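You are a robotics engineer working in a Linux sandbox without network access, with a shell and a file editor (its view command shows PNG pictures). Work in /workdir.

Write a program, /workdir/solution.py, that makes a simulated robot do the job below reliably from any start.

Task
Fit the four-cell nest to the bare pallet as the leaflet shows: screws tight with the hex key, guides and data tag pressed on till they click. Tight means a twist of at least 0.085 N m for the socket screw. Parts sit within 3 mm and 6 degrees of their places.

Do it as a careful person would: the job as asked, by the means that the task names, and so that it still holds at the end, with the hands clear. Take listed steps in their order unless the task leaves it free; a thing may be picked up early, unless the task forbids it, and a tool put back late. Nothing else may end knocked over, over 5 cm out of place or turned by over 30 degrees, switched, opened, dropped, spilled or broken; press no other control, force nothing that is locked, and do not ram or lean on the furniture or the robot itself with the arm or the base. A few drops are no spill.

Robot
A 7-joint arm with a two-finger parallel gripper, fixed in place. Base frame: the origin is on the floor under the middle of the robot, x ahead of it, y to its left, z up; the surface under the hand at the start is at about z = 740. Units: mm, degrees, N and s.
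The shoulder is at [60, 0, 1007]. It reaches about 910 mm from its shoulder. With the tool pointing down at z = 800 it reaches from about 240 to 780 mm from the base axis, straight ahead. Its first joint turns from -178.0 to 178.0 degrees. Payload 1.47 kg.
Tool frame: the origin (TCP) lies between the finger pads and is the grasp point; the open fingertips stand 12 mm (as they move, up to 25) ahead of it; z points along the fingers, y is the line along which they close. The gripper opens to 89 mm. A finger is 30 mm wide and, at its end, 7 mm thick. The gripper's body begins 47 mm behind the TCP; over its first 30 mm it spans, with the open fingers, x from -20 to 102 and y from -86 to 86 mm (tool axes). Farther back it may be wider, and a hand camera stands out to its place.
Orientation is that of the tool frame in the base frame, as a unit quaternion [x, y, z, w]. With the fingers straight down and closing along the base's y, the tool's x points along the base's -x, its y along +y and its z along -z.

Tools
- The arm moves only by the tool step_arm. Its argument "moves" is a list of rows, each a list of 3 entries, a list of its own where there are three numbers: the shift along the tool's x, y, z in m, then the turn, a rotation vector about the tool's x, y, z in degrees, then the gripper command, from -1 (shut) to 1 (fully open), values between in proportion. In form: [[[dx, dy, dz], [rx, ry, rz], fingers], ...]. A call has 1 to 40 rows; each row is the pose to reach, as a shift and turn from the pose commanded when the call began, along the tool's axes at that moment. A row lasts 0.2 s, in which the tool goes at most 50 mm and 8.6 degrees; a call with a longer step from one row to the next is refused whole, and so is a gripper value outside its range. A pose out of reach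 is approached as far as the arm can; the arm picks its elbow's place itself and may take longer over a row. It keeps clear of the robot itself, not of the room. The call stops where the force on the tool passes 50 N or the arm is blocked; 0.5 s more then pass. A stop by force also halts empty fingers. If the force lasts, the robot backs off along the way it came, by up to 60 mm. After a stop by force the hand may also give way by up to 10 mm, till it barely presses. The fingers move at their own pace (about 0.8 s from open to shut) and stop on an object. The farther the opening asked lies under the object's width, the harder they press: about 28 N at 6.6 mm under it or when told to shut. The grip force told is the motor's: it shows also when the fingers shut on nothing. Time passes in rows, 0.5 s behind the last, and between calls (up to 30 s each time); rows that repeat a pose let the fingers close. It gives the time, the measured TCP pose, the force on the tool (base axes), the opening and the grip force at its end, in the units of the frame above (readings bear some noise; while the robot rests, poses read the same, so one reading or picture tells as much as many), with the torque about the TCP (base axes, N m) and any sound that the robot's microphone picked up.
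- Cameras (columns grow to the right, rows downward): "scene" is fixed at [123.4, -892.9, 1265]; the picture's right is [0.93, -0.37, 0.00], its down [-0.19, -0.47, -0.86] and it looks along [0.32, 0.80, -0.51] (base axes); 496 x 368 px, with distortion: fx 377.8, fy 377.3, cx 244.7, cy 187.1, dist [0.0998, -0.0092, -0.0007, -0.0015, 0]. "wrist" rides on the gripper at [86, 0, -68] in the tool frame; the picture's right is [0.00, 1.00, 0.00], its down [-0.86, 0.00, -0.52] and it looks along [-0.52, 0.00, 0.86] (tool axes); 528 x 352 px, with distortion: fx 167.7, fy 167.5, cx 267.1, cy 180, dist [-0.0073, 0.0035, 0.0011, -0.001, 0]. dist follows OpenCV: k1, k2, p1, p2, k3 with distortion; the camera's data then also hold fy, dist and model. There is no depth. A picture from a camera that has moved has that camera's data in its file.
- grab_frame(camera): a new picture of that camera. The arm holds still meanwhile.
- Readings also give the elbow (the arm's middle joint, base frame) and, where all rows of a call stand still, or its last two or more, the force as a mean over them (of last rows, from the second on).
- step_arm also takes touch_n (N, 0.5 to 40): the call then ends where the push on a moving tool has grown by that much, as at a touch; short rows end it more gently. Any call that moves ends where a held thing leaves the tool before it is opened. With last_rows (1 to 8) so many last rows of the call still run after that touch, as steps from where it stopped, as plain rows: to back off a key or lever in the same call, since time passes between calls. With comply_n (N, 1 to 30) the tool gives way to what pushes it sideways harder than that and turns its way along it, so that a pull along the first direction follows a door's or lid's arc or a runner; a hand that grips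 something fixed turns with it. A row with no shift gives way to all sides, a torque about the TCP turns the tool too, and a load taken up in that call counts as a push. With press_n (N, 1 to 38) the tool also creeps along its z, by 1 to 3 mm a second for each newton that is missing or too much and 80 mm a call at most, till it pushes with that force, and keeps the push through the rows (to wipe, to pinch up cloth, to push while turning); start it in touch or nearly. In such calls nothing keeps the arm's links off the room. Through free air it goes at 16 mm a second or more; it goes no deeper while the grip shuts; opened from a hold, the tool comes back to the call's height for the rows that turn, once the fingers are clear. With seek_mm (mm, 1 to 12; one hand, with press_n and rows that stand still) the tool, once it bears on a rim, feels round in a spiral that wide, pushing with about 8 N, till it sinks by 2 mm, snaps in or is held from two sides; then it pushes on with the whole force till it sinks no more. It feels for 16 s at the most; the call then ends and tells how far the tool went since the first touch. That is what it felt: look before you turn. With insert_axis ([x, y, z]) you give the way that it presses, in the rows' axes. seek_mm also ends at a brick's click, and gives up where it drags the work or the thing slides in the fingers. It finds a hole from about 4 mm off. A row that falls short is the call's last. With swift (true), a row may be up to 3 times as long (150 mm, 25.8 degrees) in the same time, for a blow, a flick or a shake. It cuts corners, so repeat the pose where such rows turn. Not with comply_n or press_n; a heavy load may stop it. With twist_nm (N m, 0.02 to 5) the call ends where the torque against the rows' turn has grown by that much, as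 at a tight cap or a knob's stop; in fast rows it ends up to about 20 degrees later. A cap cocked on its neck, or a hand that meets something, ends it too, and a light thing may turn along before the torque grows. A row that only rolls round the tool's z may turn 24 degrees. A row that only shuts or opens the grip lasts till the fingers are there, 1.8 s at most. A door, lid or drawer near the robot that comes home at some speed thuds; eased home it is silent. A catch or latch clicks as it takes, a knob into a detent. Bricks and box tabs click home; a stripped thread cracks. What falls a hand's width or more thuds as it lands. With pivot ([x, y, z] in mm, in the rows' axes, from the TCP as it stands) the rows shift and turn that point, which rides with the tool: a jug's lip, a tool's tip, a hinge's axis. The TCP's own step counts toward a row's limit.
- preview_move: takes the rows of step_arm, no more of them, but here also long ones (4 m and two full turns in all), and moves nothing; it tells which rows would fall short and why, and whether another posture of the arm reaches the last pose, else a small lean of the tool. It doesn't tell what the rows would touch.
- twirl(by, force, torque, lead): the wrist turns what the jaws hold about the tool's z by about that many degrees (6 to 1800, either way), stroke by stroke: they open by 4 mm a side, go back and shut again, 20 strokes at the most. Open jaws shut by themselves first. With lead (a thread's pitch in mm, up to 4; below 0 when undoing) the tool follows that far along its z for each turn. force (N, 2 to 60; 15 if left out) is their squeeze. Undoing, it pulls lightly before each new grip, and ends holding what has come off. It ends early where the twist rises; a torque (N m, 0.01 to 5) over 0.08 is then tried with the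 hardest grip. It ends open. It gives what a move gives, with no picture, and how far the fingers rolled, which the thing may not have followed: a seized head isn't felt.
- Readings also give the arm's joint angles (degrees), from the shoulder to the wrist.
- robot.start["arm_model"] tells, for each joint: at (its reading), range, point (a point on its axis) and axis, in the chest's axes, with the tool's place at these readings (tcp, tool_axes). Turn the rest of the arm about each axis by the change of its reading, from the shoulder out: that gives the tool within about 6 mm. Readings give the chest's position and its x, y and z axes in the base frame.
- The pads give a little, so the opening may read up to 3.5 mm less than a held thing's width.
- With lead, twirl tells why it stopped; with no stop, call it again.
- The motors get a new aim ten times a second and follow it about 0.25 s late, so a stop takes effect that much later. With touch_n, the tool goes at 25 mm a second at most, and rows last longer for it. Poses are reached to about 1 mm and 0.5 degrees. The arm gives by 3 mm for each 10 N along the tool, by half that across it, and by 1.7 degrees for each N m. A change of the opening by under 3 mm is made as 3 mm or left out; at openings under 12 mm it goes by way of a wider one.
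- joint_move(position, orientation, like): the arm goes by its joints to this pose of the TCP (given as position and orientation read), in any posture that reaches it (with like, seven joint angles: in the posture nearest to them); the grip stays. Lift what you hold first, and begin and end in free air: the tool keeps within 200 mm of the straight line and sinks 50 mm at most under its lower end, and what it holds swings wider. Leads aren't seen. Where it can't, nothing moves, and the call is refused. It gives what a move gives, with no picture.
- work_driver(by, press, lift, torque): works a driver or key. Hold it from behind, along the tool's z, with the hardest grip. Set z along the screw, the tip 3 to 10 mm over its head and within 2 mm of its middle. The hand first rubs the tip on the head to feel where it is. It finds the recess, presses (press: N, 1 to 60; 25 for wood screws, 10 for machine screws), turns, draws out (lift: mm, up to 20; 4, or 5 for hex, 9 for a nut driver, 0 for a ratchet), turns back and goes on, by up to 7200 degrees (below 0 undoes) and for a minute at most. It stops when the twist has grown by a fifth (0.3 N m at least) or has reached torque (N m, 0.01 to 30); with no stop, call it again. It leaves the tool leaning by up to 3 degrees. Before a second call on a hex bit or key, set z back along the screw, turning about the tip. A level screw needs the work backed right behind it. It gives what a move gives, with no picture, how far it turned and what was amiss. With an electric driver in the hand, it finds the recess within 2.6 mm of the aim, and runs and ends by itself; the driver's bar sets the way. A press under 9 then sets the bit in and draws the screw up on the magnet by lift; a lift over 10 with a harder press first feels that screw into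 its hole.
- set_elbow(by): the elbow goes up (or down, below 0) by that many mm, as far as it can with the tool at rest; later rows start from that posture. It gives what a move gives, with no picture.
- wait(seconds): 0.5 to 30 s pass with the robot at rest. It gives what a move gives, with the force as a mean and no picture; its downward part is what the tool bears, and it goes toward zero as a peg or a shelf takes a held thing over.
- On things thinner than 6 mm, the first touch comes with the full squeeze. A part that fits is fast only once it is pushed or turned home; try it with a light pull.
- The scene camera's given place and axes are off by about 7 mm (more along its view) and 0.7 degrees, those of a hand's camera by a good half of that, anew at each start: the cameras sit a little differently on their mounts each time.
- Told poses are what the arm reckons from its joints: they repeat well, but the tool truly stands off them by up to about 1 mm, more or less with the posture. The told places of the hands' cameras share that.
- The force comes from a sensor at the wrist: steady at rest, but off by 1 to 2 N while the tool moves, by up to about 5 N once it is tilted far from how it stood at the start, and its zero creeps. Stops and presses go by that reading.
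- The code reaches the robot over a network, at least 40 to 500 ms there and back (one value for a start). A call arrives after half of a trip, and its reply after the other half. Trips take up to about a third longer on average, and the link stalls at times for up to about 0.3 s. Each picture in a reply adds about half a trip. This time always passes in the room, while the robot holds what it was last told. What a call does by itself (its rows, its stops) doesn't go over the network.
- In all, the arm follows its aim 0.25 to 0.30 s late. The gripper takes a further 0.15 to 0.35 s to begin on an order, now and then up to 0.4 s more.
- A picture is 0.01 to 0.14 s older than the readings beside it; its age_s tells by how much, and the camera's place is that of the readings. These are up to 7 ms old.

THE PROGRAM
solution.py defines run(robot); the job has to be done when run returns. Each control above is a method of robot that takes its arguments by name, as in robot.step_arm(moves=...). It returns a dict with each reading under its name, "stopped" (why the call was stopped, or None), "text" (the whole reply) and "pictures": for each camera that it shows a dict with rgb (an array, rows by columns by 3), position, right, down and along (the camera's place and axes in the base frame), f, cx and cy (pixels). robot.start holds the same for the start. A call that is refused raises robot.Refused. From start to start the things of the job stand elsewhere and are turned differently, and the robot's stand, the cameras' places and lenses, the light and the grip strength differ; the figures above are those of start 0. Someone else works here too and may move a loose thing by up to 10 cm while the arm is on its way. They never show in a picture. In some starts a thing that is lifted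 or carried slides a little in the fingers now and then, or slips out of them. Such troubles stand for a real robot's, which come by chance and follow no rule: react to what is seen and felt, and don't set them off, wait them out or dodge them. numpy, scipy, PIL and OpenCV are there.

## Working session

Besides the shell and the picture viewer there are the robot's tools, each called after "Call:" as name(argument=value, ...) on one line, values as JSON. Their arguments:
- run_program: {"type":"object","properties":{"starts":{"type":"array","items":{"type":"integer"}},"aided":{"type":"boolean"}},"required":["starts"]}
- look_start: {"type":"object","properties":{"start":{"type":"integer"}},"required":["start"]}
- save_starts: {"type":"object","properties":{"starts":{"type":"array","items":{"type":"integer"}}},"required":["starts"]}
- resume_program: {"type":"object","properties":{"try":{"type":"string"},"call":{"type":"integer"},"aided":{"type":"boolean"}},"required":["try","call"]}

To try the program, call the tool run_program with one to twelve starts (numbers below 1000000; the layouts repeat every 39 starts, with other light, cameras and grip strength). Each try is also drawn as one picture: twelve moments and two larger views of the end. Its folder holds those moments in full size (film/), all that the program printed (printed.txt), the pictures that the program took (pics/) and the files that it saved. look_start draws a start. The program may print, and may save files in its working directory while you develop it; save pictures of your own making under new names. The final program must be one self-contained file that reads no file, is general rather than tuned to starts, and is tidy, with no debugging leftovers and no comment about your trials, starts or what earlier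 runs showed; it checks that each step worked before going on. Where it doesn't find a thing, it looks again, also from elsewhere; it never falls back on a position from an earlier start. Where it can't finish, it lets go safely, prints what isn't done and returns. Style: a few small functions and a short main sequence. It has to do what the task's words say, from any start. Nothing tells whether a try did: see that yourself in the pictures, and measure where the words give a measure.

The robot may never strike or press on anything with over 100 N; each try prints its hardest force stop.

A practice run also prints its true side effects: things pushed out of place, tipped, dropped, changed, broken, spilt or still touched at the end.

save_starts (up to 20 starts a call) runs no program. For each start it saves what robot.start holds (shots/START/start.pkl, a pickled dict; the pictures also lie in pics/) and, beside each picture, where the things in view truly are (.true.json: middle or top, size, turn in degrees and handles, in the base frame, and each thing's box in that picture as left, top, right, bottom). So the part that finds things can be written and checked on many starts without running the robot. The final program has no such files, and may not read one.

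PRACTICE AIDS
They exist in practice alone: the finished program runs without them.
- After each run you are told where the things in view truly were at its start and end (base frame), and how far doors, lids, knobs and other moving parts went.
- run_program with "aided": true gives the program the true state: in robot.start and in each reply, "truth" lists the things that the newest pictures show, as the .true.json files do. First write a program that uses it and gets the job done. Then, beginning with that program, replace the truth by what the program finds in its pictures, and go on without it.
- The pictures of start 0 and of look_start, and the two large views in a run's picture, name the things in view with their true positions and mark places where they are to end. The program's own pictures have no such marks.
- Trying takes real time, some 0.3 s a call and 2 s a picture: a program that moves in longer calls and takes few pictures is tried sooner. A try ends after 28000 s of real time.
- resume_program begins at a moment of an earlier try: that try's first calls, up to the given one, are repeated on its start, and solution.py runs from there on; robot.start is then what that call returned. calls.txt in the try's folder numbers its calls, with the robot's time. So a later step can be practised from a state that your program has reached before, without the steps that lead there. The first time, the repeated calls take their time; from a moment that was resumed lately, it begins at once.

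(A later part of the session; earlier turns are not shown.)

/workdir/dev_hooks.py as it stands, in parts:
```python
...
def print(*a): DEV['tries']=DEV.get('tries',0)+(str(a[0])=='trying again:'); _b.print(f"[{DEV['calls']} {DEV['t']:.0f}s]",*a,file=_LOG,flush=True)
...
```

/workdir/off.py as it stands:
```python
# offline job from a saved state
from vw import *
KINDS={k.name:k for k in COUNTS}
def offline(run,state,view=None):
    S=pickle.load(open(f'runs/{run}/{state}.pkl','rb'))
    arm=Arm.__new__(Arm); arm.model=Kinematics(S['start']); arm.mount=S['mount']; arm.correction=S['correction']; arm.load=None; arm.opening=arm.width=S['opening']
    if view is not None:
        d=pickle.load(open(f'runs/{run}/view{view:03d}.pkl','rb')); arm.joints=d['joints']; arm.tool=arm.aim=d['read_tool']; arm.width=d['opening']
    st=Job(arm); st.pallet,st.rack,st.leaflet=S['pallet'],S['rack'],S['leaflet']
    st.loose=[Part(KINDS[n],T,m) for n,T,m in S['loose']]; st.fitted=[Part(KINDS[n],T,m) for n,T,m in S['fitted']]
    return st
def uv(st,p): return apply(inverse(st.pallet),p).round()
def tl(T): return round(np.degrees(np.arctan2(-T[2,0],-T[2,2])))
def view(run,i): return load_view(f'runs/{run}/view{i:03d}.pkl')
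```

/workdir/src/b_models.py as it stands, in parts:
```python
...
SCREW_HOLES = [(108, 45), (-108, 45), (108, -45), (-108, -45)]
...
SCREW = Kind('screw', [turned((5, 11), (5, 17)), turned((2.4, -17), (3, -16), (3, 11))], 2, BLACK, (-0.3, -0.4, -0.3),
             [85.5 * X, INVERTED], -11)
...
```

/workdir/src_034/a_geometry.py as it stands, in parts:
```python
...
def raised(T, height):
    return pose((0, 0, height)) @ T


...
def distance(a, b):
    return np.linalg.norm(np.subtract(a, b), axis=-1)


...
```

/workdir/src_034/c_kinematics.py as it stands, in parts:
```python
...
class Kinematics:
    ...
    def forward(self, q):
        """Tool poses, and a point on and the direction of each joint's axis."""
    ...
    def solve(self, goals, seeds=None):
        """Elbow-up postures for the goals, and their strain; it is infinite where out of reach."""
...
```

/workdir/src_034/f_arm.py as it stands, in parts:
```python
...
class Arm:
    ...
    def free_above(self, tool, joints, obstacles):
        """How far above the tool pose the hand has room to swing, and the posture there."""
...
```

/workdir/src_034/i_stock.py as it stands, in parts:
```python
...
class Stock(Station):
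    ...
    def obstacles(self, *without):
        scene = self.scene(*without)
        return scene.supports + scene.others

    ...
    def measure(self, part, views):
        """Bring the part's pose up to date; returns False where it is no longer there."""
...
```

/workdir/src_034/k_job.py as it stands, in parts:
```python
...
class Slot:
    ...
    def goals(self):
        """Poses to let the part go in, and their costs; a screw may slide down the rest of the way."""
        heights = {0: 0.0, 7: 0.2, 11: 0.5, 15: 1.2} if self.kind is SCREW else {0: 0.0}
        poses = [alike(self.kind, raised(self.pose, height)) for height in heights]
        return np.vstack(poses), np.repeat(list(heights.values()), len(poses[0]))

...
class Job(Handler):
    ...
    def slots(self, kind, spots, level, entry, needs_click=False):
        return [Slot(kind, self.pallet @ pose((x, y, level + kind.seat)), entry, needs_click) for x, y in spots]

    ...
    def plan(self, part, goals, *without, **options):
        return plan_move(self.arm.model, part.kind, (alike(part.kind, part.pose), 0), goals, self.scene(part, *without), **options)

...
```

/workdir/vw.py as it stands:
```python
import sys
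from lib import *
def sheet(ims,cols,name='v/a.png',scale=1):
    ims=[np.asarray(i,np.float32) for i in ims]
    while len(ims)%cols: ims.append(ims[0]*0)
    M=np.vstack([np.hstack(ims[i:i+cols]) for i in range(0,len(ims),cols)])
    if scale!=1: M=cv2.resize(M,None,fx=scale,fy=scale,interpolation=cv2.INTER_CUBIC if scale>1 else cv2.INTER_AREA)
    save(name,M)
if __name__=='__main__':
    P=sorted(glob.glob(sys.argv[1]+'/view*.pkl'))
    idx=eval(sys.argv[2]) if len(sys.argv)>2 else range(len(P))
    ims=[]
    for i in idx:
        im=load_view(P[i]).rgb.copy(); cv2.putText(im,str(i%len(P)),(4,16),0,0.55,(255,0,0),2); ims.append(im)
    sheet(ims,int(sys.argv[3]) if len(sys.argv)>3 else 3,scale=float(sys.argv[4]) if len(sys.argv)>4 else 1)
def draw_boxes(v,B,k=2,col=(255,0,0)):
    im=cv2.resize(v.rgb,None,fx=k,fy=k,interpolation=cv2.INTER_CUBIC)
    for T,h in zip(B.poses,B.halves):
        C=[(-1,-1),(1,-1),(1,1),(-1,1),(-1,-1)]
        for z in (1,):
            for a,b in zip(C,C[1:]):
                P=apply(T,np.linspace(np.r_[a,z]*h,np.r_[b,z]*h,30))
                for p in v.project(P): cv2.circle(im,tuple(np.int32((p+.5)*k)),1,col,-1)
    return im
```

Call:
run_program(starts=[12,13,14,15,16,17,18,19,20,21,22,23], aided=true)

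```text
start 12: the program ran to its end; ended at 703 s after 419 calls; force stops 0; side effects: none; picture: runs/034_start12/film.png
truly, at the start (base frame, mm): nest rail middle [263.0, 660.0, 751.0], turned -142.0 degrees; stop post middle [552.0, 462.0, 756.0], turned 82.0 degrees; stop post middle [572.0, -9.0, 756.0], turned -136.0 degrees; nest rail middle [72.0, 662.0, 751.0], turned 10.0 degrees; stop post middle [705.0, 272.0, 756.0], turned 129.0 degrees; stop post middle [576.0, 63.0, 760.0], turned 25.0 degrees; coding peg middle [768.0, 157.0, 759.0], turned 90.0 degrees; side guide middle [216.0, 294.0, 749.0], turned 51.0 degrees; socket screw middle [514.0, 188.0, 744.0], turned -33.0 degrees; socket screw middle [387.0, 122.0, 744.0], turned -111.0 degrees; side guide middle [308.0, 209.0, 749.0], turned 98.0 degrees; socket screw middle [482.0, 31.0, 744.0], turned 166.0 degrees; socket screw middle [427.0, 60.0, 744.0], turned -73.0 degrees; data tag middle [79.0, 485.0, 748.0], turned 35.0 degrees; bare pallet middle [380.0, 387.0, 761.0], turned -45.0 degrees
truly, at the end (base frame, mm): nest rail middle [348.0, 355.0, 781.0], turned 135.0 degrees; stop post middle [552.0, 462.0, 756.0], turned 82.0 degrees; stop post middle [572.0, -9.0, 756.0], turned -136.0 degrees; nest rail middle [412.0, 418.0, 781.0], turned -45.0 degrees; stop post middle [705.0, 272.0, 756.0], turned 129.0 degrees; stop post middle [576.0, 63.0, 760.0], turned 25.0 degrees; coding peg middle [768.0, 157.0, 759.0], turned 90.0 degrees; side guide middle [216.0, 294.0, 749.0], turned 51.0 degrees; socket screw middle [514.0, 188.0, 744.0], turned -33.0 degrees; side guide middle [308.0, 209.0, 749.0], turned 98.0 degrees; socket screw middle [488.0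, 342.0, 786.0], turned -118.0 degrees; socket screw middle [430.0, 58.0, 744.0], turned -74.0 degrees; data tag middle [79.0, 485.0, 748.0], turned 35.0 degrees; hex key middle [677.0, 132.0, 796.0], turned 45.0 degrees; bare pallet middle [380.0, 387.0, 761.0], turned -45.0 degrees

start 13: the program ran to its end; ended at 1220 s after 661 calls; force stops 0; side effects: none; picture: runs/034_start13/film.png
truly, at the start (base frame, mm): nest rail middle [453.0, 322.0, 751.0], turned 163.0 degrees; stop post middle [279.0, -282.0, 756.0], turned -116.0 degrees; stop post middle [459.0, -421.0, 760.0], turned -41.0 degrees; nest rail middle [440.0, 469.0, 751.0], turned 164.0 degrees; stop post middle [637.0, -285.0, 756.0], turned 150.0 degrees; stop post middle [307.0, -364.0, 756.0], turned 69.0 degrees; coding peg middle [449.0, -358.0, 763.0], turned -179.0 degrees; side guide middle [280.0, -67.0, 749.0], turned -99.0 degrees; socket screw middle [629.0, -332.0, 744.0], turned -93.0 degrees; socket screw middle [534.0, -505.0, 744.0], turned 144.0 degrees; side guide middle [312.0, -202.0, 749.0], turned 175.0 degrees; socket screw middle [353.0, -323.0, 744.0], turned 143.0 degrees; socket screw middle [399.0, -239.0, 744.0], turned -113.0 degrees; data tag middle [302.0, 50.0, 748.0], turned 4.0 degrees; bare pallet middle [492.0, 5.0, 761.0], turned -90.0 degrees; leaflet middle [800.0, -45.0, 873.0], turned -81.0 degrees
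truly, at the end (base frame, mm): nest rail middle [537.0, 6.0, 781.0], turned 90.0 degrees; stop post middle [448.0, -65.0, 796.0], turned -42.0 degrees; stop post middle [538.0, -66.0, 796.0], turned 34.0 degrees; nest rail middle [447.0, 5.0, 781.0], turned 90.0 degrees; stop post middle [537.0, 77.0, 796.0], turned 151.0 degrees; stop post middle [448.0, 77.0, 796.0], turned -161.0 degrees; coding peg middle [452.0, -175.0, 777.0], turned -140.0 degrees; side guide middle [406.0, 5.0, 790.0], turned -90.0 degrees; side guide middle [579.0, 5.0, 790.0], turned 90.0 degrees; socket screw middle [537.0, 113.0, 781.0], turned -70.0 degrees; socket screw middle [447.0, 113.0, 781.0], turned -24.0 degrees; data tag middle [492.0, 185.0, 778.0], turned -28.0 degrees; bare pallet middle [492.0, 5.0, 761.0], turned -90.0 degrees; leaflet middle [800.0, -45.0, 873.0], turned -81.0 degrees; steel parts dish middle [827.0, 405.0, 761.0], turned -90.0 degrees

start 14: the program ran to its end; ended at 1746 s after 789 calls; force stops 0; side effects: none; picture: runs/034_start14/film.png
truly, at the start (base frame, mm): nest rail middle [450.0, 369.0, 751.0], turned 3.0 degrees; stop post middle [263.0, -180.0, 756.0], turned 173.0 degrees; stop post middle [361.0, -262.0, 760.0], turned 138.0 degrees; nest rail middle [321.0, 464.0, 751.0], turned 20.0 degrees; stop post middle [562.0, -237.0, 756.0], turned 9.0 degrees; stop post middle [558.0, -199.0, 756.0], turned -126.0 degrees; coding peg middle [678.0, -150.0, 759.0], turned -19.0 degrees; side guide middle [272.0, 186.0, 749.0], turned -77.0 degrees; socket screw middle [255.0, 2.0, 744.0], turned -163.0 degrees; socket screw middle [327.0, -184.0, 746.0], turned 140.0 degrees; side guide middle [245.0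, 91.0, 749.0], turned -67.0 degrees; socket screw middle [264.0, -277.0, 744.0], turned 118.0 degrees; socket screw middle [488.0, -314.0, 748.0], turned -164.0 degrees; data tag middle [535.0, 493.0, 748.0], turned 84.0 degrees; hex key middle [472.0, -285.0, 796.0], turned 0.0 degrees; bare pallet middle [442.0, 105.0, 761.0], turned -90.0 degrees
truly, at the end (base frame, mm): nest rail middle [397.0, 105.0, 781.0], turned -90.0 degrees; stop post middle [397.0, 176.0, 796.0], turned 158.0 degrees; stop post middle [397.0, 34.0, 796.0], turned 145.0 degrees; nest rail middle [487.0, 105.0, 781.0], turned -90.0 degrees; stop post middle [487.0, 176.0, 796.0], turned 11.0 degrees; stop post middle [487.0, 34.0, 796.0], turned -114.0 degrees; coding peg middle [402.0, -74.0, 777.0], turned -27.0 degrees; side guide middle [356.0, 105.0, 790.0], turned -90.0 degrees; socket screw middle [487.0, 213.0, 781.0], turned 137.0 degrees; side guide middle [529.0, 105.0, 790.0], turned 90.0 degrees; socket screw middle [397.0, 213.0, 781.0], turned 116.0 degrees; data tag middle [442.0, 285.0, 778.0], turned 97.0 degrees; bare pallet middle [442.0, 105.0, 761.0], turned -90.0 degrees; leaflet middle [709.0, 172.0, 873.0], turned -88.0 degrees; steel parts dish middle [777.0, 505.0, 761.0], turned -90.0 degrees

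start 15: the program ran to its end; ended at 1520 s after 715 calls; force stops 0; side effects: none; picture: runs/034_start15/film.png
truly, at the start (base frame, mm): nest rail middle [170.0, 719.0, 751.0], turned 47.0 degrees; stop post middle [642.0, 389.0, 756.0], turned 87.0 degrees; stop post middle [673.0, 364.0, 756.0], turned -156.0 degrees; nest rail middle [74.0, 753.0, 751.0], turned 47.0 degrees; stop post middle [387.0, 147.0, 756.0], turned -139.0 degrees; stop post middle [415.0, 197.0, 756.0], turned -153.0 degrees; coding peg middle [454.0, 180.0, 759.0], turned -94.0 degrees; side guide middle [65.0, 536.0, 749.0], turned -37.0 degrees; socket screw middle [563.0, 199.0, 748.0], turned -150.0 degrees; side guide middle [322.0, 238.0, 749.0], turned 151.0 degrees; socket screw middle [672.0, 118.0, 744.0], turned -117.0 degrees; socket screw middle [594.0, 101.0, 744.0], turned -27.0 degrees; data tag middle [191.0, 388.0, 748.0], turned -136.0 degrees; bare pallet middle [344.0, 493.0, 761.0], turned -45.0 degrees
truly, at the end (base frame, mm): nest rail middle [376.0, 525.0, 781.0], turned -45.0 degrees; stop post middle [262.0, 512.0, 796.0], turned 100.0 degrees; stop post middle [363.0, 411.0, 796.0], turned -158.0 degrees; nest rail middle [313.0, 461.0, 781.0], turned -45.0 degrees; stop post middle [326.0, 576.0, 796.0], turned -49.0 degrees; stop post middle [426.0, 475.0, 796.0], turned -109.0 degrees; coding peg middle [444.0, 337.0, 777.0], turned -61.0 degrees; side guide middle [406.0, 554.0, 790.0], turned 135.0 degrees; socket screw middle [300.0, 601.0, 781.0], turned 53.0 degrees; side guide middle [283.0, 432.0, 790.0], turned 135.0 degrees; socket screw middle [236.0, 538.0, 781.0], turned 55.0 degrees; data tag middle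 [217.0, 620.0, 778.0], turned -101.0 degrees; bare pallet middle [344.0, 493.0, 761.0], turned -45.0 degrees; leaflet middle [629.0, 617.0, 873.0], turned -50.0 degrees; steel parts dish middle [298.0, 1013.0, 761.0], turned -45.0 degrees

start 16: the program ran to its end; ended at 1411 s after 744 calls; force stops 0; side effects: none; picture: runs/034_start16/film.png
truly, at the start (base frame, mm): nest rail middle [515.0, 277.0, 751.0], turned 2.0 degrees; stop post middle [445.0, -367.0, 760.0], turned 122.0 degrees; stop post middle [297.0, -92.0, 756.0], turned 140.0 degrees; nest rail middle [394.0, 398.0, 751.0], turned -151.0 degrees; stop post middle [295.0, -222.0, 756.0], turned 70.0 degrees; stop post middle [364.0, -399.0, 748.0], turned -49.0 degrees; coding peg middle [338.0, -221.0, 759.0], turned 107.0 degrees; side guide middle [304.0, 222.0, 749.0], turned -108.0 degrees; socket screw middle [500.0, -455.0, 744.0], turned -93.0 degrees; socket screw middle [587.0, -276.0, 746.0], turned 31.0 degrees; side guide middle [314.0, -358.0, 749.0], turned 18.0 degrees; socket screw middle [300.0, -152.0, 744.0], turned -117.0 degrees; socket screw middle [304.0, -293.0, 744.0], turned -102.0 degrees; data tag middle [285.0, 134.0, 748.0], turned -156.0 degrees; bare pallet middle [492.0, 5.0, 761.0], turned -90.0 degrees; hex key middle [522.0, -385.0, 796.0], turned 0.0 degrees
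truly, at the end (base frame, mm): nest rail middle [537.0, 5.0, 781.0], turned -90.0 degrees; stop post middle [447.0, 76.0, 796.0], turned -136.0 degrees; stop post middle [537.0, 76.0, 796.0], turned -147.0 degrees; nest rail middle [447.0, 5.0, 781.0], turned 90.0 degrees; stop post middle [538.0, -66.0, 796.0], turned 106.0 degrees; stop post middle [448.0, -66.0, 796.0], turned -146.0 degrees; coding peg middle [452.0, -175.0, 777.0], turned 135.0 degrees; side guide middle [406.0, 5.0, 790.0], turned 90.0 degrees; socket screw middle [447.0, 113.0, 781.0], turned 179.0 degrees; socket screw middle [537.0, 113.0, 781.0], turned 179.0 degrees; side guide middle [579.0, 5.0, 790.0], turned -90.0 degrees; socket screw middle [447.0, -103.0, 781.0], turned 41.0 degrees; data tag middle [492.0, 185.0, 778.0], turned 143.0 degrees; bare pallet middle [492.0, 5.0, 761.0], turned -90.0 degrees; leaflet middle [743.0, -119.0, 873.0], turned -89.0 degrees; steel parts dish middle [827.0, 405.0, 761.0], turned -90.0 degrees

start 17: the program ran to its end; ended at 1241 s after 625 calls; force stops 0; side effects: none; picture: runs/034_start17/film.png
truly, at the start (base frame, mm): nest rail middle [456.0, 337.0, 751.0], turned 169.0 degrees; stop post middle [296.0, -199.0, 756.0], turned 173.0 degrees; stop post middle [308.0, -267.0, 756.0], turned -56.0 degrees; nest rail middle [545.0, 210.0, 751.0], turned 17.0 degrees; stop post middle [312.0, -538.0, 756.0], turned 80.0 degrees; stop post middle [437.0, -458.0, 758.0], turned -51.0 degrees; coding peg middle [641.0, -504.0, 759.0], turned 117.0 degrees; side guide middle [305.0, -24.0, 760.0], turned -117.0 degrees; socket screw middle [372.0, -354.0, 744.0], turned 176.0 degrees; socket screw middle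 [303.0, -438.0, 744.0], turned -111.0 degrees; side guide middle [266.0, -368.0, 749.0], turned 20.0 degrees; socket screw middle [582.0, -418.0, 746.0], turned 41.0 degrees; socket screw middle [306.0, -493.0, 744.0], turned 161.0 degrees; data tag middle [327.0, -107.0, 748.0], turned -43.0 degrees; bare pallet middle [492.0, -95.0, 761.0], turned -90.0 degrees; leaflet middle [777.0, -177.0, 873.0], turned -78.0 degrees
truly, at the end (base frame, mm): nest rail middle [537.0, -95.0, 781.0], turned 90.0 degrees; stop post middle [447.0, -166.0, 796.0], turned 169.0 degrees; stop post middle [538.0, -166.0, 796.0], turned -58.0 degrees; nest rail middle [447.0, -95.0, 781.0], turned -90.0 degrees; stop post middle [537.0, -24.0, 796.0], turned 81.0 degrees; stop post middle [447.0, -24.0, 796.0], turned -38.0 degrees; coding peg middle [452.0, -275.0, 777.0], turned 86.0 degrees; side guide middle [579.0, -95.0, 790.0], turned -90.0 degrees; socket screw middle [447.0, -203.0, 781.0], turned 15.0 degrees; socket screw middle [537.0, 13.0, 781.0], turned -41.0 degrees; side guide middle [406.0, -95.0, 790.0], turned -90.0 degrees; socket screw middle [447.0, 13.0, 781.0], turned -131.0 degrees; data tag middle [492.0, 85.0, 778.0], turned -44.0 degrees; bare pallet middle [492.0, -95.0, 761.0], turned -90.0 degrees; leaflet middle [777.0, -177.0, 873.0], turned -78.0 degrees; steel parts dish middle [827.0, 305.0, 761.0], turned -90.0 degrees

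start 18: the program ran to its end; ended at 1201 s after 627 calls; force stops 0; side effects: none; picture: runs/034_start18/film.png
truly, at the start (base frame, mm): nest rail middle [174.0, 590.0, 751.0], turned 36.0 degrees; stop post middle [578.0, 35.0, 760.0], turned 143.0 degrees; stop post middle [559.0, 197.0, 760.0], turned -117.0 degrees; nest rail middle [78.0, 642.0, 751.0], turned 30.0 degrees; stop post middle [468.0, 91.0, 756.0], turned -43.0 degrees; stop post middle [814.0, 315.0, 756.0], turned -1.0 degrees; coding peg middle [675.0, 409.0, 759.0], turned 43.0 degrees; side guide middle [424.0, 44.0, 749.0], turned -100.0 degrees; socket screw middle [696.0, 25.0, 744.0], turned -166.0 degrees; socket screw middle [358.0, 118.0, 744.0], turned -160.0 degrees; side guide middle [505.0, 7.0, 749.0], turned 28.0 degrees; socket screw middle [604.0, -25.0, 744.0], turned -108.0 degrees; socket screw middle [529.0, 61.0, 744.0], turned 68.0 degrees; data tag middle [72.0, 441.0, 748.0], turned 12.0 degrees; hex key middle [677.0, 132.0, 796.0], turned 45.0 degrees; bare pallet middle [380.0, 387.0, 761.0], turned -45.0 degrees
truly, at the end (base frame, mm): nest rail middle [348.0, 355.0, 781.0], turned -45.0 degrees; stop post middle [361.0, 469.0, 796.0], turned -171.0 degrees; stop post middle [398.0, 305.0, 796.0], turned -106.0 degrees; nest rail middle [412.0, 419.0, 781.0], turned -45.0 degrees; stop post middle [462.0, 369.0, 796.0], turned 16.0 degrees; stop post middle [298.0, 406.0, 796.0], turned 58.0 degrees; coding peg middle [479.0, 231.0, 777.0], turned 0.0 degrees; side guide middle [319.0, 326.0, 790.0], turned 135.0 degrees; socket screw middle [272.0, 431.0, 781.0], turned 86.0 degrees; side guide middle [441.0, 448.0,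 790.0], turned 135.0 degrees; socket screw middle [335.0, 495.0, 781.0], turned 139.0 degrees; socket screw middle [424.0, 279.0, 781.0], turned -37.0 degrees; data tag middle [252.0, 514.0, 778.0], turned -19.0 degrees; bare pallet middle [380.0, 387.0, 761.0], turned -45.0 degrees; leaflet middle [531.0, 650.0, 873.0], turned -57.0 degrees; steel parts dish middle [334.0, 907.0, 761.0], turned -45.0 degrees

start 19: the program ran to its end; ended at 704 s after 473 calls; force stops 0; side effects: none; picture: runs/034_start19/film.png
truly, at the start (base frame, mm): nest rail middle [551.0, 416.0, 751.0], turned 173.0 degrees; stop post middle [327.0, -59.0, 756.0], turned -111.0 degrees; stop post middle [395.0, -269.0, 756.0], turned 71.0 degrees; nest rail middle [492.0, 534.0, 751.0], turned -30.0 degrees; stop post middle [338.0, -287.0, 756.0], turned 58.0 degrees; stop post middle [652.0, -144.0, 756.0], turned -99.0 degrees; coding peg middle [357.0, -139.0, 759.0], turned -155.0 degrees; side guide middle [488.0, -145.0, 760.0], turned -1.0 degrees; socket screw middle [359.0, -90.0, 744.0], turned -95.0 degrees; socket screw middle [549.0, -182.0, 760.0], turned -40.0 degrees; side guide middle [340.0, -202.0, 749.0], turned -179.0 degrees; socket screw middle [539.0, -361.0, 744.0], turned 14.0 degrees; socket screw middle [399.0, -159.0, 744.0], turned 170.0 degrees; data tag middle [367.0, -3.0, 748.0], turned 57.0 degrees; bare pallet middle [542.0, 105.0, 761.0], turned -90.0 degrees
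truly, at the end (base frame, mm): nest rail middle [551.0, 416.0, 751.0], turned 173.0 degrees; stop post middle [327.0, -59.0, 756.0], turned -111.0 degrees; stop post middle [395.0, -269.0, 756.0], turned 71.0 degrees; nest rail middle [492.0, 534.0, 751.0], turned -30.0 degrees; stop post middle [338.0, -287.0, 756.0], turned 58.0 degrees; stop post middle [652.0, -144.0, 756.0], turned -99.0 degrees; coding peg middle [357.0, -139.0, 759.0], turned -155.0 degrees; side guide middle [488.0, -145.0, 760.0], turned -1.0 degrees; socket screw middle [359.0, -90.0, 744.0], turned -95.0 degrees; socket screw middle [549.0, -182.0, 760.0], turned -40.0 degrees; side guide middle [340.0, -202.0, 749.0], turned -179.0 degrees; socket screw middle [539.0, -361.0, 744.0], turned 14.0 degrees; socket screw middle [399.0, -159.0, 744.0], turned 170.0 degrees; data tag middle [367.0, -3.0, 748.0], turned 57.0 degrees; bare pallet middle [542.0, 105.0, 761.0], turned -90.0 degrees

start 20: the program ran to its end; ended at 1385 s after 703 calls; force stops 0; side effects: none; picture: runs/034_start20/film.png
truly, at the start (base frame, mm): nest rail middle [528.0, 357.0, 751.0], turned 8.0 degrees; stop post middle [692.0, -213.0, 756.0], turned 0.0 degrees; stop post middle [297.0, -211.0, 756.0], turned -99.0 degrees; nest rail middle [446.0, 479.0, 751.0], turned -160.0 degrees; stop post middle [288.0, -174.0, 756.0], turned -59.0 degrees; stop post middle [563.0, -411.0, 756.0], turned -156.0 degrees; coding peg middle [438.0, -401.0, 750.0], turned -162.0 degrees; side guide middle [315.0, 39.0, 749.0], turned 161.0 degrees; socket screw middle [376.0, -442.0, 744.0], turned -68.0 degrees; socket screw middle [450.0, -350.0, 748.0], turned 36.0 degrees; side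 guide middle [312.0, -61.0, 749.0], turned -110.0 degrees; socket screw middle [371.0, -363.0, 746.0], turned -174.0 degrees; socket screw middle [399.0, -197.0, 744.0], turned -112.0 degrees; data tag middle [319.0, 178.0, 748.0], turned -103.0 degrees; bare pallet middle [492.0, 55.0, 761.0], turned -90.0 degrees; hex key middle [522.0, -335.0, 796.0], turned 0.0 degrees
truly, at the end (base frame, mm): nest rail middle [447.0, 55.0, 781.0], turned -90.0 degrees; stop post middle [537.0, 126.0, 796.0], turned 72.0 degrees; stop post middle [448.0, -16.0, 796.0], turned -102.0 degrees; nest rail middle [537.0, 55.0, 781.0], turned 90.0 degrees; stop post middle [447.0, 126.0, 796.0], turned -59.0 degrees; stop post middle [538.0, -16.0, 796.0], turned -79.0 degrees; coding peg middle [452.0, -125.0, 777.0], turned -141.0 degrees; side guide middle [406.0, 55.0, 790.0], turned -90.0 degrees; socket screw middle [537.0, 163.0, 781.0], turned -163.0 degrees; socket screw middle [447.0, 163.0, 781.0], turned -110.0 degrees; side guide middle [579.0, 55.0, 790.0], turned -90.0 degrees; data tag middle [492.0, 235.0, 778.0], turned -85.0 degrees; bare pallet middle [492.0, 55.0, 761.0], turned -90.0 degrees; leaflet middle [818.0, 95.0, 873.0], turned -92.0 degrees; steel parts dish middle [827.0, 455.0, 761.0], turned -90.0 degrees

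start 21: the program ran to its end; ended at 1788 s after 895 calls; force stops 17, the hardest at 63 N; side effects: none; picture: runs/034_start21/film.png
truly, at the start (base frame, mm): nest rail middle [105.0, 666.0, 751.0], turned -117.0 degrees; stop post middle [424.0, 150.0, 748.0], turned 134.0 degrees; stop post middle [489.0, 228.0, 763.0], turned -168.0 degrees; nest rail middle [10.0, 789.0, 751.0], turned -118.0 degrees; stop post middle [647.0, 330.0, 756.0], turned -131.0 degrees; stop post middle [659.0, 135.0, 756.0], turned -37.0 degrees; coding peg middle [614.0, 95.0, 759.0], turned 18.0 degrees; side guide middle [178.0, 356.0, 760.0], turned -37.0 degrees; socket screw middle [343.0, 192.0, 744.0], turned -72.0 degrees; socket screw middle [575.0, 207.0, 748.0], turned 49.0 degrees; side guide middle [211.0, 227.0, 749.0], turned -52.0 degrees; socket screw middle [243.0, 293.0, 744.0], turned -155.0 degrees; socket screw middle [294.0, 179.0, 744.0], turned -164.0 degrees; data tag middle [-3.0, 501.0, 748.0], turned 15.0 degrees; bare pallet middle [309.0, 457.0, 761.0], turned -45.0 degrees
truly, at the end (base frame, mm): nest rail middle [341.0, 489.0, 781.0], turned 135.0 degrees; stop post middle [328.0, 376.0, 796.0], turned -146.0 degrees; stop post middle [489.0, 228.0, 765.0], turned -169.0 degrees; nest rail middle [278.0, 426.0, 781.0], turned 135.0 degrees; stop post middle [291.0, 539.0, 796.0], turned -91.0 degrees; stop post middle [392.0, 440.0, 796.0], turned -24.0 degrees; coding peg middle [614.0, 95.0, 759.0], turned 18.0 degrees; side guide middle [370.0, 519.0, 790.0], turned -45.0 degrees; socket screw middle [354.0, 349.0, 781.0], turned 120.0 degrees; side guide middle [248.0, 396.0, 790.0], turned 135.0 degrees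; socket screw middle [265.0, 566.0, 781.0], turned -18.0 degrees; socket screw middle [417.0, 413.0, 781.0], turned 30.0 degrees; data tag middle [-3.0, 501.0, 748.0], turned 15.0 degrees; bare pallet middle [309.0, 458.0, 761.0], turned -45.0 degrees; hex key middle [606.0, 203.0, 796.0], turned 45.0 degrees

start 22: the program ran to its end; ended at 1383 s after 703 calls; force stops 0; side effects: none; picture: runs/034_start22/film.png
truly, at the start (base frame, mm): nest rail middle [623.0, 290.0, 751.0], turned 5.0 degrees; stop post middle [293.0, -313.0, 756.0], turned 121.0 degrees; stop post middle [325.0, -95.0, 756.0], turned 88.0 degrees; nest rail middle [391.0, 355.0, 751.0], turned -177.0 degrees; stop post middle [311.0, -455.0, 756.0], turned -88.0 degrees; stop post middle [389.0, -261.0, 760.0], turned 145.0 degrees; coding peg middle [331.0, -252.0, 759.0], turned -6.0 degrees; side guide middle [325.0, 29.0, 749.0], turned 97.0 degrees; socket screw middle [463.0, -476.0, 744.0], turned -57.0 degrees; socket screw middle [333.0, -394.0, 744.0], turned -68.0 degrees; side guide middle [315.0, -154.0, 749.0], turned 166.0 degrees; socket screw middle [387.0, -371.0, 748.0], turned -94.0 degrees; data tag middle [284.0, 232.0, 748.0], turned 172.0 degrees; hex key middle [522.0, -385.0, 796.0], turned 0.0 degrees
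truly, at the end (base frame, mm): nest rail middle [447.0, 5.0, 781.0], turned -90.0 degrees; stop post middle [537.0, 76.0, 796.0], turned -124.0 degrees; stop post middle [447.0, 76.0, 796.0], turned 91.0 degrees; nest rail middle [537.0, 5.0, 781.0], turned 90.0 degrees; stop post middle [538.0, -66.0, 796.0], turned -73.0 degrees; stop post middle [447.0, -66.0, 796.0], turned -176.0 degrees; coding peg middle [452.0, -175.0, 777.0], turned 23.0 degrees; side guide middle [406.0, 5.0, 790.0], turned -90.0 degrees; socket screw middle [537.0, -103.0, 781.0], turned -163.0 degrees; socket screw middle [537.0, 113.0, 781.0], turned -125.0 degrees; side guide middle [579.0, 5.0, 790.0], turned 90.0 degrees; socket screw middle [447.0, -103.0, 781.0], turned 139.0 degrees; socket screw middle [447.0, 113.0, 781.0], turned 112.0 degrees; data tag middle [492.0, 185.0, 778.0], turned 134.0 degrees; bare pallet middle [492.0, 5.0, 761.0], turned -90.0 degrees; leaflet middle [783.0, -63.0, 873.0], turned -103.0 degrees

start 23: the program ran to its end; ended at 957 s after 511 calls; force stops 0; side effects: none; picture: runs/034_start23/film.png
truly, at the start (base frame, mm): nest rail middle [277.0, 599.0, 751.0], turned 43.0 degrees; stop post middle [658.0, -31.0, 756.0], turned 165.0 degrees; stop post middle [802.0, 277.0, 756.0], turned 144.0 degrees; nest rail middle [189.0, 630.0, 751.0], turned -137.0 degrees; stop post middle [755.0, 303.0, 756.0], turned 141.0 degrees; stop post middle [693.0, 85.0, 760.0], turned 124.0 degrees; coding peg middle [511.0, 105.0, 759.0], turned -139.0 degrees; side guide middle [315.0, 245.0, 749.0], turned -59.0 degrees; socket screw middle [472.0, 136.0, 744.0], turned -126.0 degrees; socket screw middle [513.0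, 55.0, 744.0], turned 164.0 degrees; side guide middle [390.0, 157.0, 749.0], turned -41.0 degrees; socket screw middle [455.0, 90.0, 744.0], turned -112.0 degrees; socket screw middle [561.0, 12.0, 744.0], turned -170.0 degrees; data tag middle [192.0, 391.0, 748.0], turned -65.0 degrees; bare pallet middle [450.0, 387.0, 761.0], turned -45.0 degrees; hex key middle [747.0, 132.0, 796.0], turned 45.0 degrees
truly, at the end (base frame, mm): nest rail middle [419.0, 355.0, 781.0], turned -45.0 degrees; stop post middle [658.0, -31.0, 756.0], turned 165.0 degrees; stop post middle [802.0, 277.0, 756.0], turned 144.0 degrees; nest rail middle [483.0, 419.0, 781.0], turned 135.0 degrees; stop post middle [755.0, 303.0, 756.0], turned 141.0 degrees; stop post middle [693.0, 85.0, 760.0], turned 124.0 degrees; coding peg middle [511.0, 105.0, 759.0], turned -139.0 degrees; side guide middle [315.0, 245.0, 749.0], turned -59.0 degrees; socket screw middle [406.0, 495.0, 781.0], turned -88.0 degrees; socket screw middle [342.0, 431.0, 783.0], turned 157.0 degrees; side guide middle [390.0, 157.0, 749.0], turned -41.0 degrees; socket screw middle [495.0, 279.0, 781.0], turned -85.0 degrees; socket screw middle [559.0, 342.0, 781.0], turned 89.0 degrees; data tag middle [192.0, 391.0, 748.0], turned -65.0 degrees; hex key middle [749.0, 133.0, 796.0], turned 45.0 degrees; bare pallet middle [450.0, 387.0, 761.0], turned -45.0 degrees
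```

```bash
cd /workdir; cat lg.sh; cat > sm.sh <<'EOF'
#!/bin/bash
# summary of the troubles in each run of a batch
for d in $(ls -d runs/$1_start* | sort -V); do echo "## $d $(tail -1 $d/log.txt | cut -c1-90)"; grep -h "trying again\|while \|SHOVE\|CLEAR\|MOVED\|WATCHDOG\|viewpoint\|FAKE\|MISSING {'" $d/log.txt | sed 's/set up .*MISSING/MISSING/; s/trying again: //' | cut -c1-110 | awk '{k=$0; sub(/^\[[^]]*\]/,"",k); if(k==p){n++}else{if(n>0)print "      x" n+1; n=0; print "  " $0}; p=k} END{if(n>0)print "      x" n+1}' | head -${2:-12}; done
EOF
chmod +x sm.sh; ./sm.sh 034
```

```text
#!/bin/bash
# lg.sh run -> short log
grep -v -E "near |felt |pressed|rub |inhand|hold |width |is_tight|step_arm.*(snap|torque grew)|key tip|way in True|MOVED hex" runs/$1/log.txt | sed -E 's/ +/ /g; s/true-est//; s/\. / /g; s/\.\]/]/g' | cut -c1-${2:-170}
## runs/034_start12 [348 702s] WATCHDOG
  [114 217s] it slipped out of the fingers
  [184 341s] the screw does not go in
      x2
  [244 455s] joint_move was refused: it found no way there; nothing moved
      x12
  [348 702s] WATCHDOG
## runs/034_start13 [659 1218s] the nest is fitted
  [291 541s] the key has shifted in the fingers
  [297 552s]     MOVED hex key [523.0, -385.0, 828.0] 0.0 -> [523.0, -384.0, 796.0] 0.0 2
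  [299 554s] while recovering: it slipped out of the fingers
  [300 555s] while recovering: the arm stopped: stopped in row 3: the held thing left the tool; the commanded po
  [410 808s]     MOVED hex key [523.0, -384.0, 828.0] 0.0 -> [523.0, -384.0, 796.0] 0.0 0
## runs/034_start14 [788 1743s] the nest is fitted
  [166 343s] CLEAR hex key [390.  30.  26.]
  [185 389s]     MOVED hex key [362.0, -184.0, 806.0] 0.0 -> [362.0, -184.0, 796.0] 0.0 0
  [187 392s]     MOVED hex key [363.0, -185.0, 796.0] 0.0 -> [360.0, -185.0, 796.0] 0.0 3
  [188 394s]     MOVED hex key [360.0, -185.0, 796.0] 0.0 -> [356.0, -185.0, 796.0] 0.0 7
  [216 448s]     MOVED hex key [362.0, -184.0, 807.0] 0.0 -> [363.0, -185.0, 796.0] 0.0 0
  [218 452s]     MOVED hex key [363.0, -185.0, 796.0] 0.0 -> [356.0, -183.0, 796.0] 0.0 8
  [247 508s]     MOVED hex key [362.0, -184.0, 806.0] 0.0 -> [362.0, -184.0, 796.0] 0.0 0
  [321 657s]     MOVED hex key [472.0, -284.0, 826.0] 0.0 -> [472.0, -284.0, 797.0] 0.0 0
  [498 1170s]     MOVED hex key [473.0, -285.0, 829.0] 0.0 -> [473.0, -284.0, 796.0] 0.0 0
  [710 1589s] the coding peg seems to have moved
## runs/034_start15 [711 1518s] the nest is fitted
  [128 235s] SHOVE screw [363. -53. -22.] [  0. -75.   0.] False 50 -26
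  [141 286s] SHOVE screw [369. -65. -22.] [ 5. 39.  0.] True 50 26
  [154 332s] SHOVE screw [367. -59. -22.] [13. 30.  0.] True 0 -40
  [209 458s] CLEAR screw [497. -34. -26.]
  [232 526s] it is no longer where it was seen
  [456 1071s]     MOVED hex key [641.0, 238.0, 825.0] 45.0 -> [642.0, 238.0, 796.0] 45.0 0
## runs/034_start16 [740 1409s] the nest is fitted
  [199 342s] it is no longer where it was seen
      x2
  [310 576s] the key has shifted in the fingers
  [318 591s]     MOVED hex key [522.0, -385.0, 826.0] 0.0 -> [522.0, -385.0, 796.0] 0.0 1
  [465 956s]     MOVED hex key [523.0, -385.0, 824.0] 0.0 -> [523.0, -385.0, 797.0] 0.0 0
## runs/034_start17 [622 1239s] the nest is fitted
  [377 823s]     MOVED hex key [521.0, -485.0, 829.0] 0.0 -> [521.0, -485.0, 796.0] 0.0 0
## runs/034_start18 [625 1200s] the nest is fitted
  [131 216s] CLEAR side guide [ 355. -179.  -21.]
  [404 838s]     MOVED hex key [677.0, 133.0, 829.0] 45.0 -> [677.0, 133.0, 796.0] 45.0 0
## runs/034_start19 [473 704s] WATCHDOG
  [32 47s] the rack is not to be seen
      x15
  [473 704s] WATCHDOG
## runs/034_start20 [702 1384s] the nest is fitted
  [135 231s] SHOVE screw [252. -93. -26.] [  0. -57.   0.] False 0 0
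  [416 900s]     MOVED hex key [522.0, -335.0, 827.0] 0.0 -> [522.0, -335.0, 796.0] 0.0 0
## runs/034_start21 [894 1788s] WATCHDOG
  [170 299s] SHOVE screw [366.  11. -22.] [  3. -39.   0.] True 50 -56
  [172 323s]     MOVED hex key [606.0, 203.0, 796.0] 45.0 -> [608.0, 203.0, 796.0] 64.0 3
  [173 323s] the arm stopped: stopped in row 4: the force on the tool passed its limit at 63 N (the readings are
  [173 325s]     MOVED hex key [608.0, 203.0, 796.0] 64.0 -> [607.0, 202.0, 796.0] 76.0 3
  [181 336s] SHOVE screw [366.  11. -22.] [ 0. 27.  0.] False 50 -41
  [261 493s]     MOVED hex key [606.0, 202.0, 829.0] 45.0 -> [606.0, 203.0, 796.0] 45.0 0
  [438 950s]     MOVED hex key [607.0, 203.0, 828.0] 45.0 -> [607.0, 203.0, 796.0] 45.0 0
  [579 1193s] the arm stopped: stopped in row 3: the force on the tool passed its limit at 50 N (the readings ar
  [580 1195s] while recovering: the arm stopped: stopped in row 3: the force on the tool passed its limit at 50 
  [581 1196s] while recovering: it slipped out of the fingers
  [621 1270s] the arm stopped: stopped in row 3: the force on the tool passed its limit at 50 N (the readings ar
  [622 1271s] while recovering: it slipped out of the fingers
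## runs/034_start22 [698 1381s] the nest is fitted
  [384 837s]     MOVED hex key [522.0, -385.0, 829.0] 0.0 -> [522.0, -385.0, 796.0] 0.0 0
  [474 993s] the side guide seems to have moved
## runs/034_start23 [511 957s] WATCHDOG
  [139 215s] the screw does not go in
  [418 815s] the key has shifted in the fingers
  [419 816s] while putting back: the pose is out of reach
      x2
  [422 825s]     MOVED hex key [383.0, 552.0, 836.0] 165.0 -> [383.0, 552.0, 796.0] 165.0 68
  [423 827s]     MOVED hex key [383.0, 552.0, 796.0] 165.0 -> [383.0, 552.0, 792.0] 165.0 68
  [447 864s]     MOVED hex key [747.0, 132.0, 830.0] 45.0 -> [748.0, 132.0, 797.0] 45.0 1
  [459 877s] the pose is out of reach
      x13
  [511 957s] WATCHDOG
```

```bash
cd /workdir && awk 'NR>1' runs/034_start12/log.txt | sed -n '/^\[10[0-9] /,/^\[25[0-9] /p' | sed -E 's/ +/ /g; s/\. / /g' | grep -v "felt\|pressed" | cut -c1-190 | head -60; grep -c "" runs/034_start12/calls.txt; sed -n 243,250p runs/034_start12/calls.txt | cut -c1-300
```

```text
[101 188s] near 27 [ 0.3 0.6 -0 ] m0.88
[101 188s] DONE screw true-est [ 0.44 -0.61 -0.14] tilt 0 0.0 yaw -118.0 -44.9 
[101 188s] === advance screw [-108 45 16.]
[106 201s] take screw [ 192 -181 -26.] m0.90 cost 3.6 w 10 25 tilts 33 -53 to [-108 45 31.] view 30
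[109 207s] near 30 [-0.9 -0.3 -0 ] m0.86
[114 217s] step_arm {} [404.3, 121.7, 815.2] F [-1.0, -0.4, 0.3] w 0.0 ['stopped in row 3: the held thing left the tool']
[114 217s] trying again: it slipped out of the fingers
[114 217s] LOOK FOR {'screw': 1} view 31
[120 227s] still missing {}
[124 237s] take screw [ 185 -166 -26.] m0.91 cost 3.6 w 10 25 tilts 33 -53 to [-108 45 31.] view 36
[127 244s] near 36 [-0.7 -0.3 -0 ] m0.85
[132 253s] width 9.5
[137 262s] hold screw true-est [ 0.83 0.04 -0.46] tilt 2 0.2 yaw -34.0 60.1 ('in tool', array([-0.1, 0.7, 0.6]))
[137 262s] inhand fit 37 [ 0.6 -0.2 0.7] [ 0.9 -1.9 0 ] 0.76 tilt -52
[144 271s] near 38 [ 0.3 1.1 -0 ] m0.86
[144 271s] DONE screw true-est [ 0.5 -0.02 -0.14] tilt 0 0.0 yaw -42.0 -44.9 
[144 271s] === advance screw [108 -45 16.]
[149 284s] take screw [ 265 -198 -26.] m0.90 cost 4.3 w 10 25 tilts -33 53 to [108 -45 31.] view 41
[152 290s] near 41 [ 0.4 0.2 -0 ] m0.88
[157 300s] width 9.5
[161 305s] hold screw true-est [-0.3 -3.22 -0.4 ] tilt 7 0.2 yaw -127.0 -104.7 ('in tool', array([ 2.3, -0.5, -2.3]))
[161 305s] inhand fit 42 [-0.5 0.2 0.8] [ 0.5 -0.9 -0 ] 0.83 tilt 53
[183 340s] way in True
[184 341s] trying again: the screw does not go in
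[185 343s] PUT BACK
[196 366s] take screw [ 267 -197 -26.] m0.88 cost 4.3 w 10 25 tilts -33 53 to [108 -45 31.] view 45
[199 373s] near 45 [ 0.4 0.1 -0 ] m0.89
[204 382s] width 9.5
[208 388s] hold screw true-est [-1.14 -3.6 -1.65] tilt 8 0.1 yaw -121.0 -104.6 ('in tool', array([ 3.6, 0.2, -2 ]))
[208 388s] inhand fit 46 [0 0.4 0.5] [ 0.7 -1.3 -0 ] 0.84 tilt 52
[227 417s] way in True
[228 418s] trying again: the screw does not go in
[229 420s] PUT BACK
[240 443s] take screw [ 268 -197 -26.] m0.90 cost 4.2 w 10 25 tilts 33 -53 to [108 -45 31.] view 49
[244 455s] trying again: joint_move was refused: it found no way there; nothing moved
[250 468s] take screw [ 268 -197 -26.] m0.86 cost 4.2 w 10 25 tilts 33 -53 to [108 -45 31.] view 51
348
243 453.8 s joint_move
244 455.4 s joint_move
245 457.4 s step_arm
246 460.6 s step_arm
247 462.4 s joint_move
248 462.8 s grab_frame
249 468.1 s joint_move
250 468.5 s grab_frame
```

```bash
cd /workdir && cat > t10.py <<'EOF'
from off import *
st=offline('034_start12','state144',48); arm=st.arm
V=[view('034_start12',i) for i in (47,48)]
p=min((p for p in st.loose if p.kind is SCREW),key=lambda p:distance(uv(st,p.place),(268,-197,-26))); st.measure(p,V)
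slot=st.slots(SCREW,SCREW_HOLES,27,23)[2]; pl=st.plan(p,slot.goals()); T=pl.start@pl.hold
print(tl(T),pl.cost,T[:3,3],T[:3,2],T[:3,0],pl.joints[0].round(),arm.joints); print(arm.model.limits.T)
q,s=arm.model.solve(raised(T,45),pl.joints[0]); print(q.round(),s,arm.model.forward(q)[1].round())
print(arm.free_above(raised(T,45),q[0],st.obstacles()))
EOF
python3 t10.py; sed -n 236,243p runs/034_start12/calls.txt
```

```text
33 4.231508810666086 [413.7   58.89 770.22] [ 0.54 -0.02 -0.84] [-0.84  0.04 -0.54] [ -94.  -43.  104.  170.  -38.  -45. -114.] [  7.4   2.7   3.1 146.9  -0.1  30.6 130.4]
[[-171. -112. -171.    1. -171.  -91. -171.]
 [ 171.  114.  171.  177.  171.  174.  171.]]
[[ -53.  -16.   64.  175.  -15.  -20. -147.]] [0.88] [[[  60.   -0. 1007.]
  [  60.   -0. 1007.]
  [  11.   64. 1289.]
  [  62.   76. 1295.]
  [ 224.   26.  987.]
  [ 224.   26.  987.]
  [ 332.   62.  941.]]]
(np.float64(0.0), array([ -52.76,  -16.02,   64.45,  174.55,  -14.69,  -20.25, -147.33]))
236 433.5 s step_arm
237 437.3 s joint_move
238 437.6 s grab_frame
239 443.4 s joint_move
240 443.8 s grab_frame
241 448.9 s joint_move
242 451.7 s joint_move
243 453.8 s joint_move
```

```bash
cd /workdir && python3 - <<'EOF'
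import pickle,glob,numpy as np
J=np.array([pickle.load(open(f,'rb'))['joints'] for f in glob.glob('runs/034_*/view*.pkl')])
print(len(J),np.percentile(J[:,3],[0,1,50,90,97,99,99.7,100]).round()); print(J.min(0),J.max(0))
EOF
sed -n '/^\[41[0-9] /,/^\[47[0-9] /p' runs/034_start23/log.txt | sed -E 's/ +/ /g; s/\. / /g' | grep -v "felt\|pressed" | cut -c1-190 | head -40; grep -n "take hex" runs/034_start23/log.txt | head -3
```

```text
1696 [ 41.  65. 119. 151. 158. 162. 170. 173.]
[ -91.   -43.4 -119.2   40.6 -131.6  -57.2 -160.8] [127.1  64.3  36.  172.9 132.7 111.8 159.4]
[410 792s] rub 17 5.2 e [ -0.2 0.5 103.2] hover [ 0.1 -0.2 2.6] aim [ 0 -0 3.] end [-0.5 0.5 -5.5] [-0.6 -1.1 3.8] 0.02 False
[415 806s] rub 17 5.2 e [ -0.2 0.5 103.2] hover [ 0.6 -0.3 2.8] aim [0 0 3.] end [-0.5 0.6 -6.7] [-0.6 -0.3 3.4] 0.01 False
[418 815s] trying again: the key has shifted in the fingers
[419 816s] PUT BACK
[419 816s] while putting back: the pose is out of reach
[420 818s] while putting back: the pose is out of reach
[422 825s] MOVED hex key [383.0, 552.0, 836.0] 165.0 -> [383.0, 552.0, 796.0] 165.0 68
[423 827s] MOVED hex key [383.0, 552.0, 796.0] 165.0 -> [383.0, 552.0, 792.0] 165.0 68
[426 830s] === advance hex key [390 30 26.]
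[432 840s] take hex key [-164 70 22.] m0.74 cost 1.2 w 18 33 tilts 22 -45 to [390 30 26.] view 83
[437 846s] near 83 [-0.3 -0.5 -0 ] m0.84
[441 853s] width 17.9
[444 856s] key tip in tool [-67.4 0.7 80.8]
[444 856s] hold hex key true-est [-1.23 1.04 2.33] tilt 1 0.4 yaw 45.0 44.6 ('in tool', array([ 1.5, -1.6, -1.7]))
[447 864s] MOVED hex key [747.0, 132.0, 830.0] 45.0 -> [748.0, 132.0, 797.0] 45.0 1
[452 868s] near 85 [ 1.2 0.8 -0 ] m0.84
[452 868s] DONE hex key true-est [ 1.05 2.27 -0.74] tilt 2 0.0 yaw 45.0 44.9 
[459 877s] near 86 [ 0.1 0.3 -0 ] m0.87
[459 877s] take hex key [390 32 26.] m0.87 cost 0.0 w 18 33 tilts 3 0 to [390 30 26.] view 88
[459 877s] trying again: the pose is out of reach
[464 886s] near 88 [-0.5 -0.1 0 ] m0.79
[464 886s] take hex key [390 31 26.] m0.79 cost 0.0 w 18 33 tilts 2 0 to [390 30 26.] view 90
[464 886s] trying again: the pose is out of reach
[468 892s] near 90 [-0 -0.1 0 ] m0.84
[468 892s] take hex key [390 31 26.] m0.84 cost 0.0 w 18 33 tilts 2 0 to [390 30 26.] view 92
[468 892s] trying again: the pose is out of reach
[472 898s] near 92 [-0 -0.1 0 ] m0.80
117:[272 434s] take hex key [390.  30.  26.] m0.80 cost 0.0 w 18 33 tilts 0 0 to [390.  30.  26.] view 54
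173:[432 840s] take hex key [-164.   70.   22.] m0.74 cost 1.2 w 18 33 tilts 22 -45 to [390.  30.  26.] view 83
185:[459 877s] take hex key [390.  32.  26.] m0.87 cost 0.0 w 18 33 tilts 3 0 to [390.  30.  26.] view 88
```

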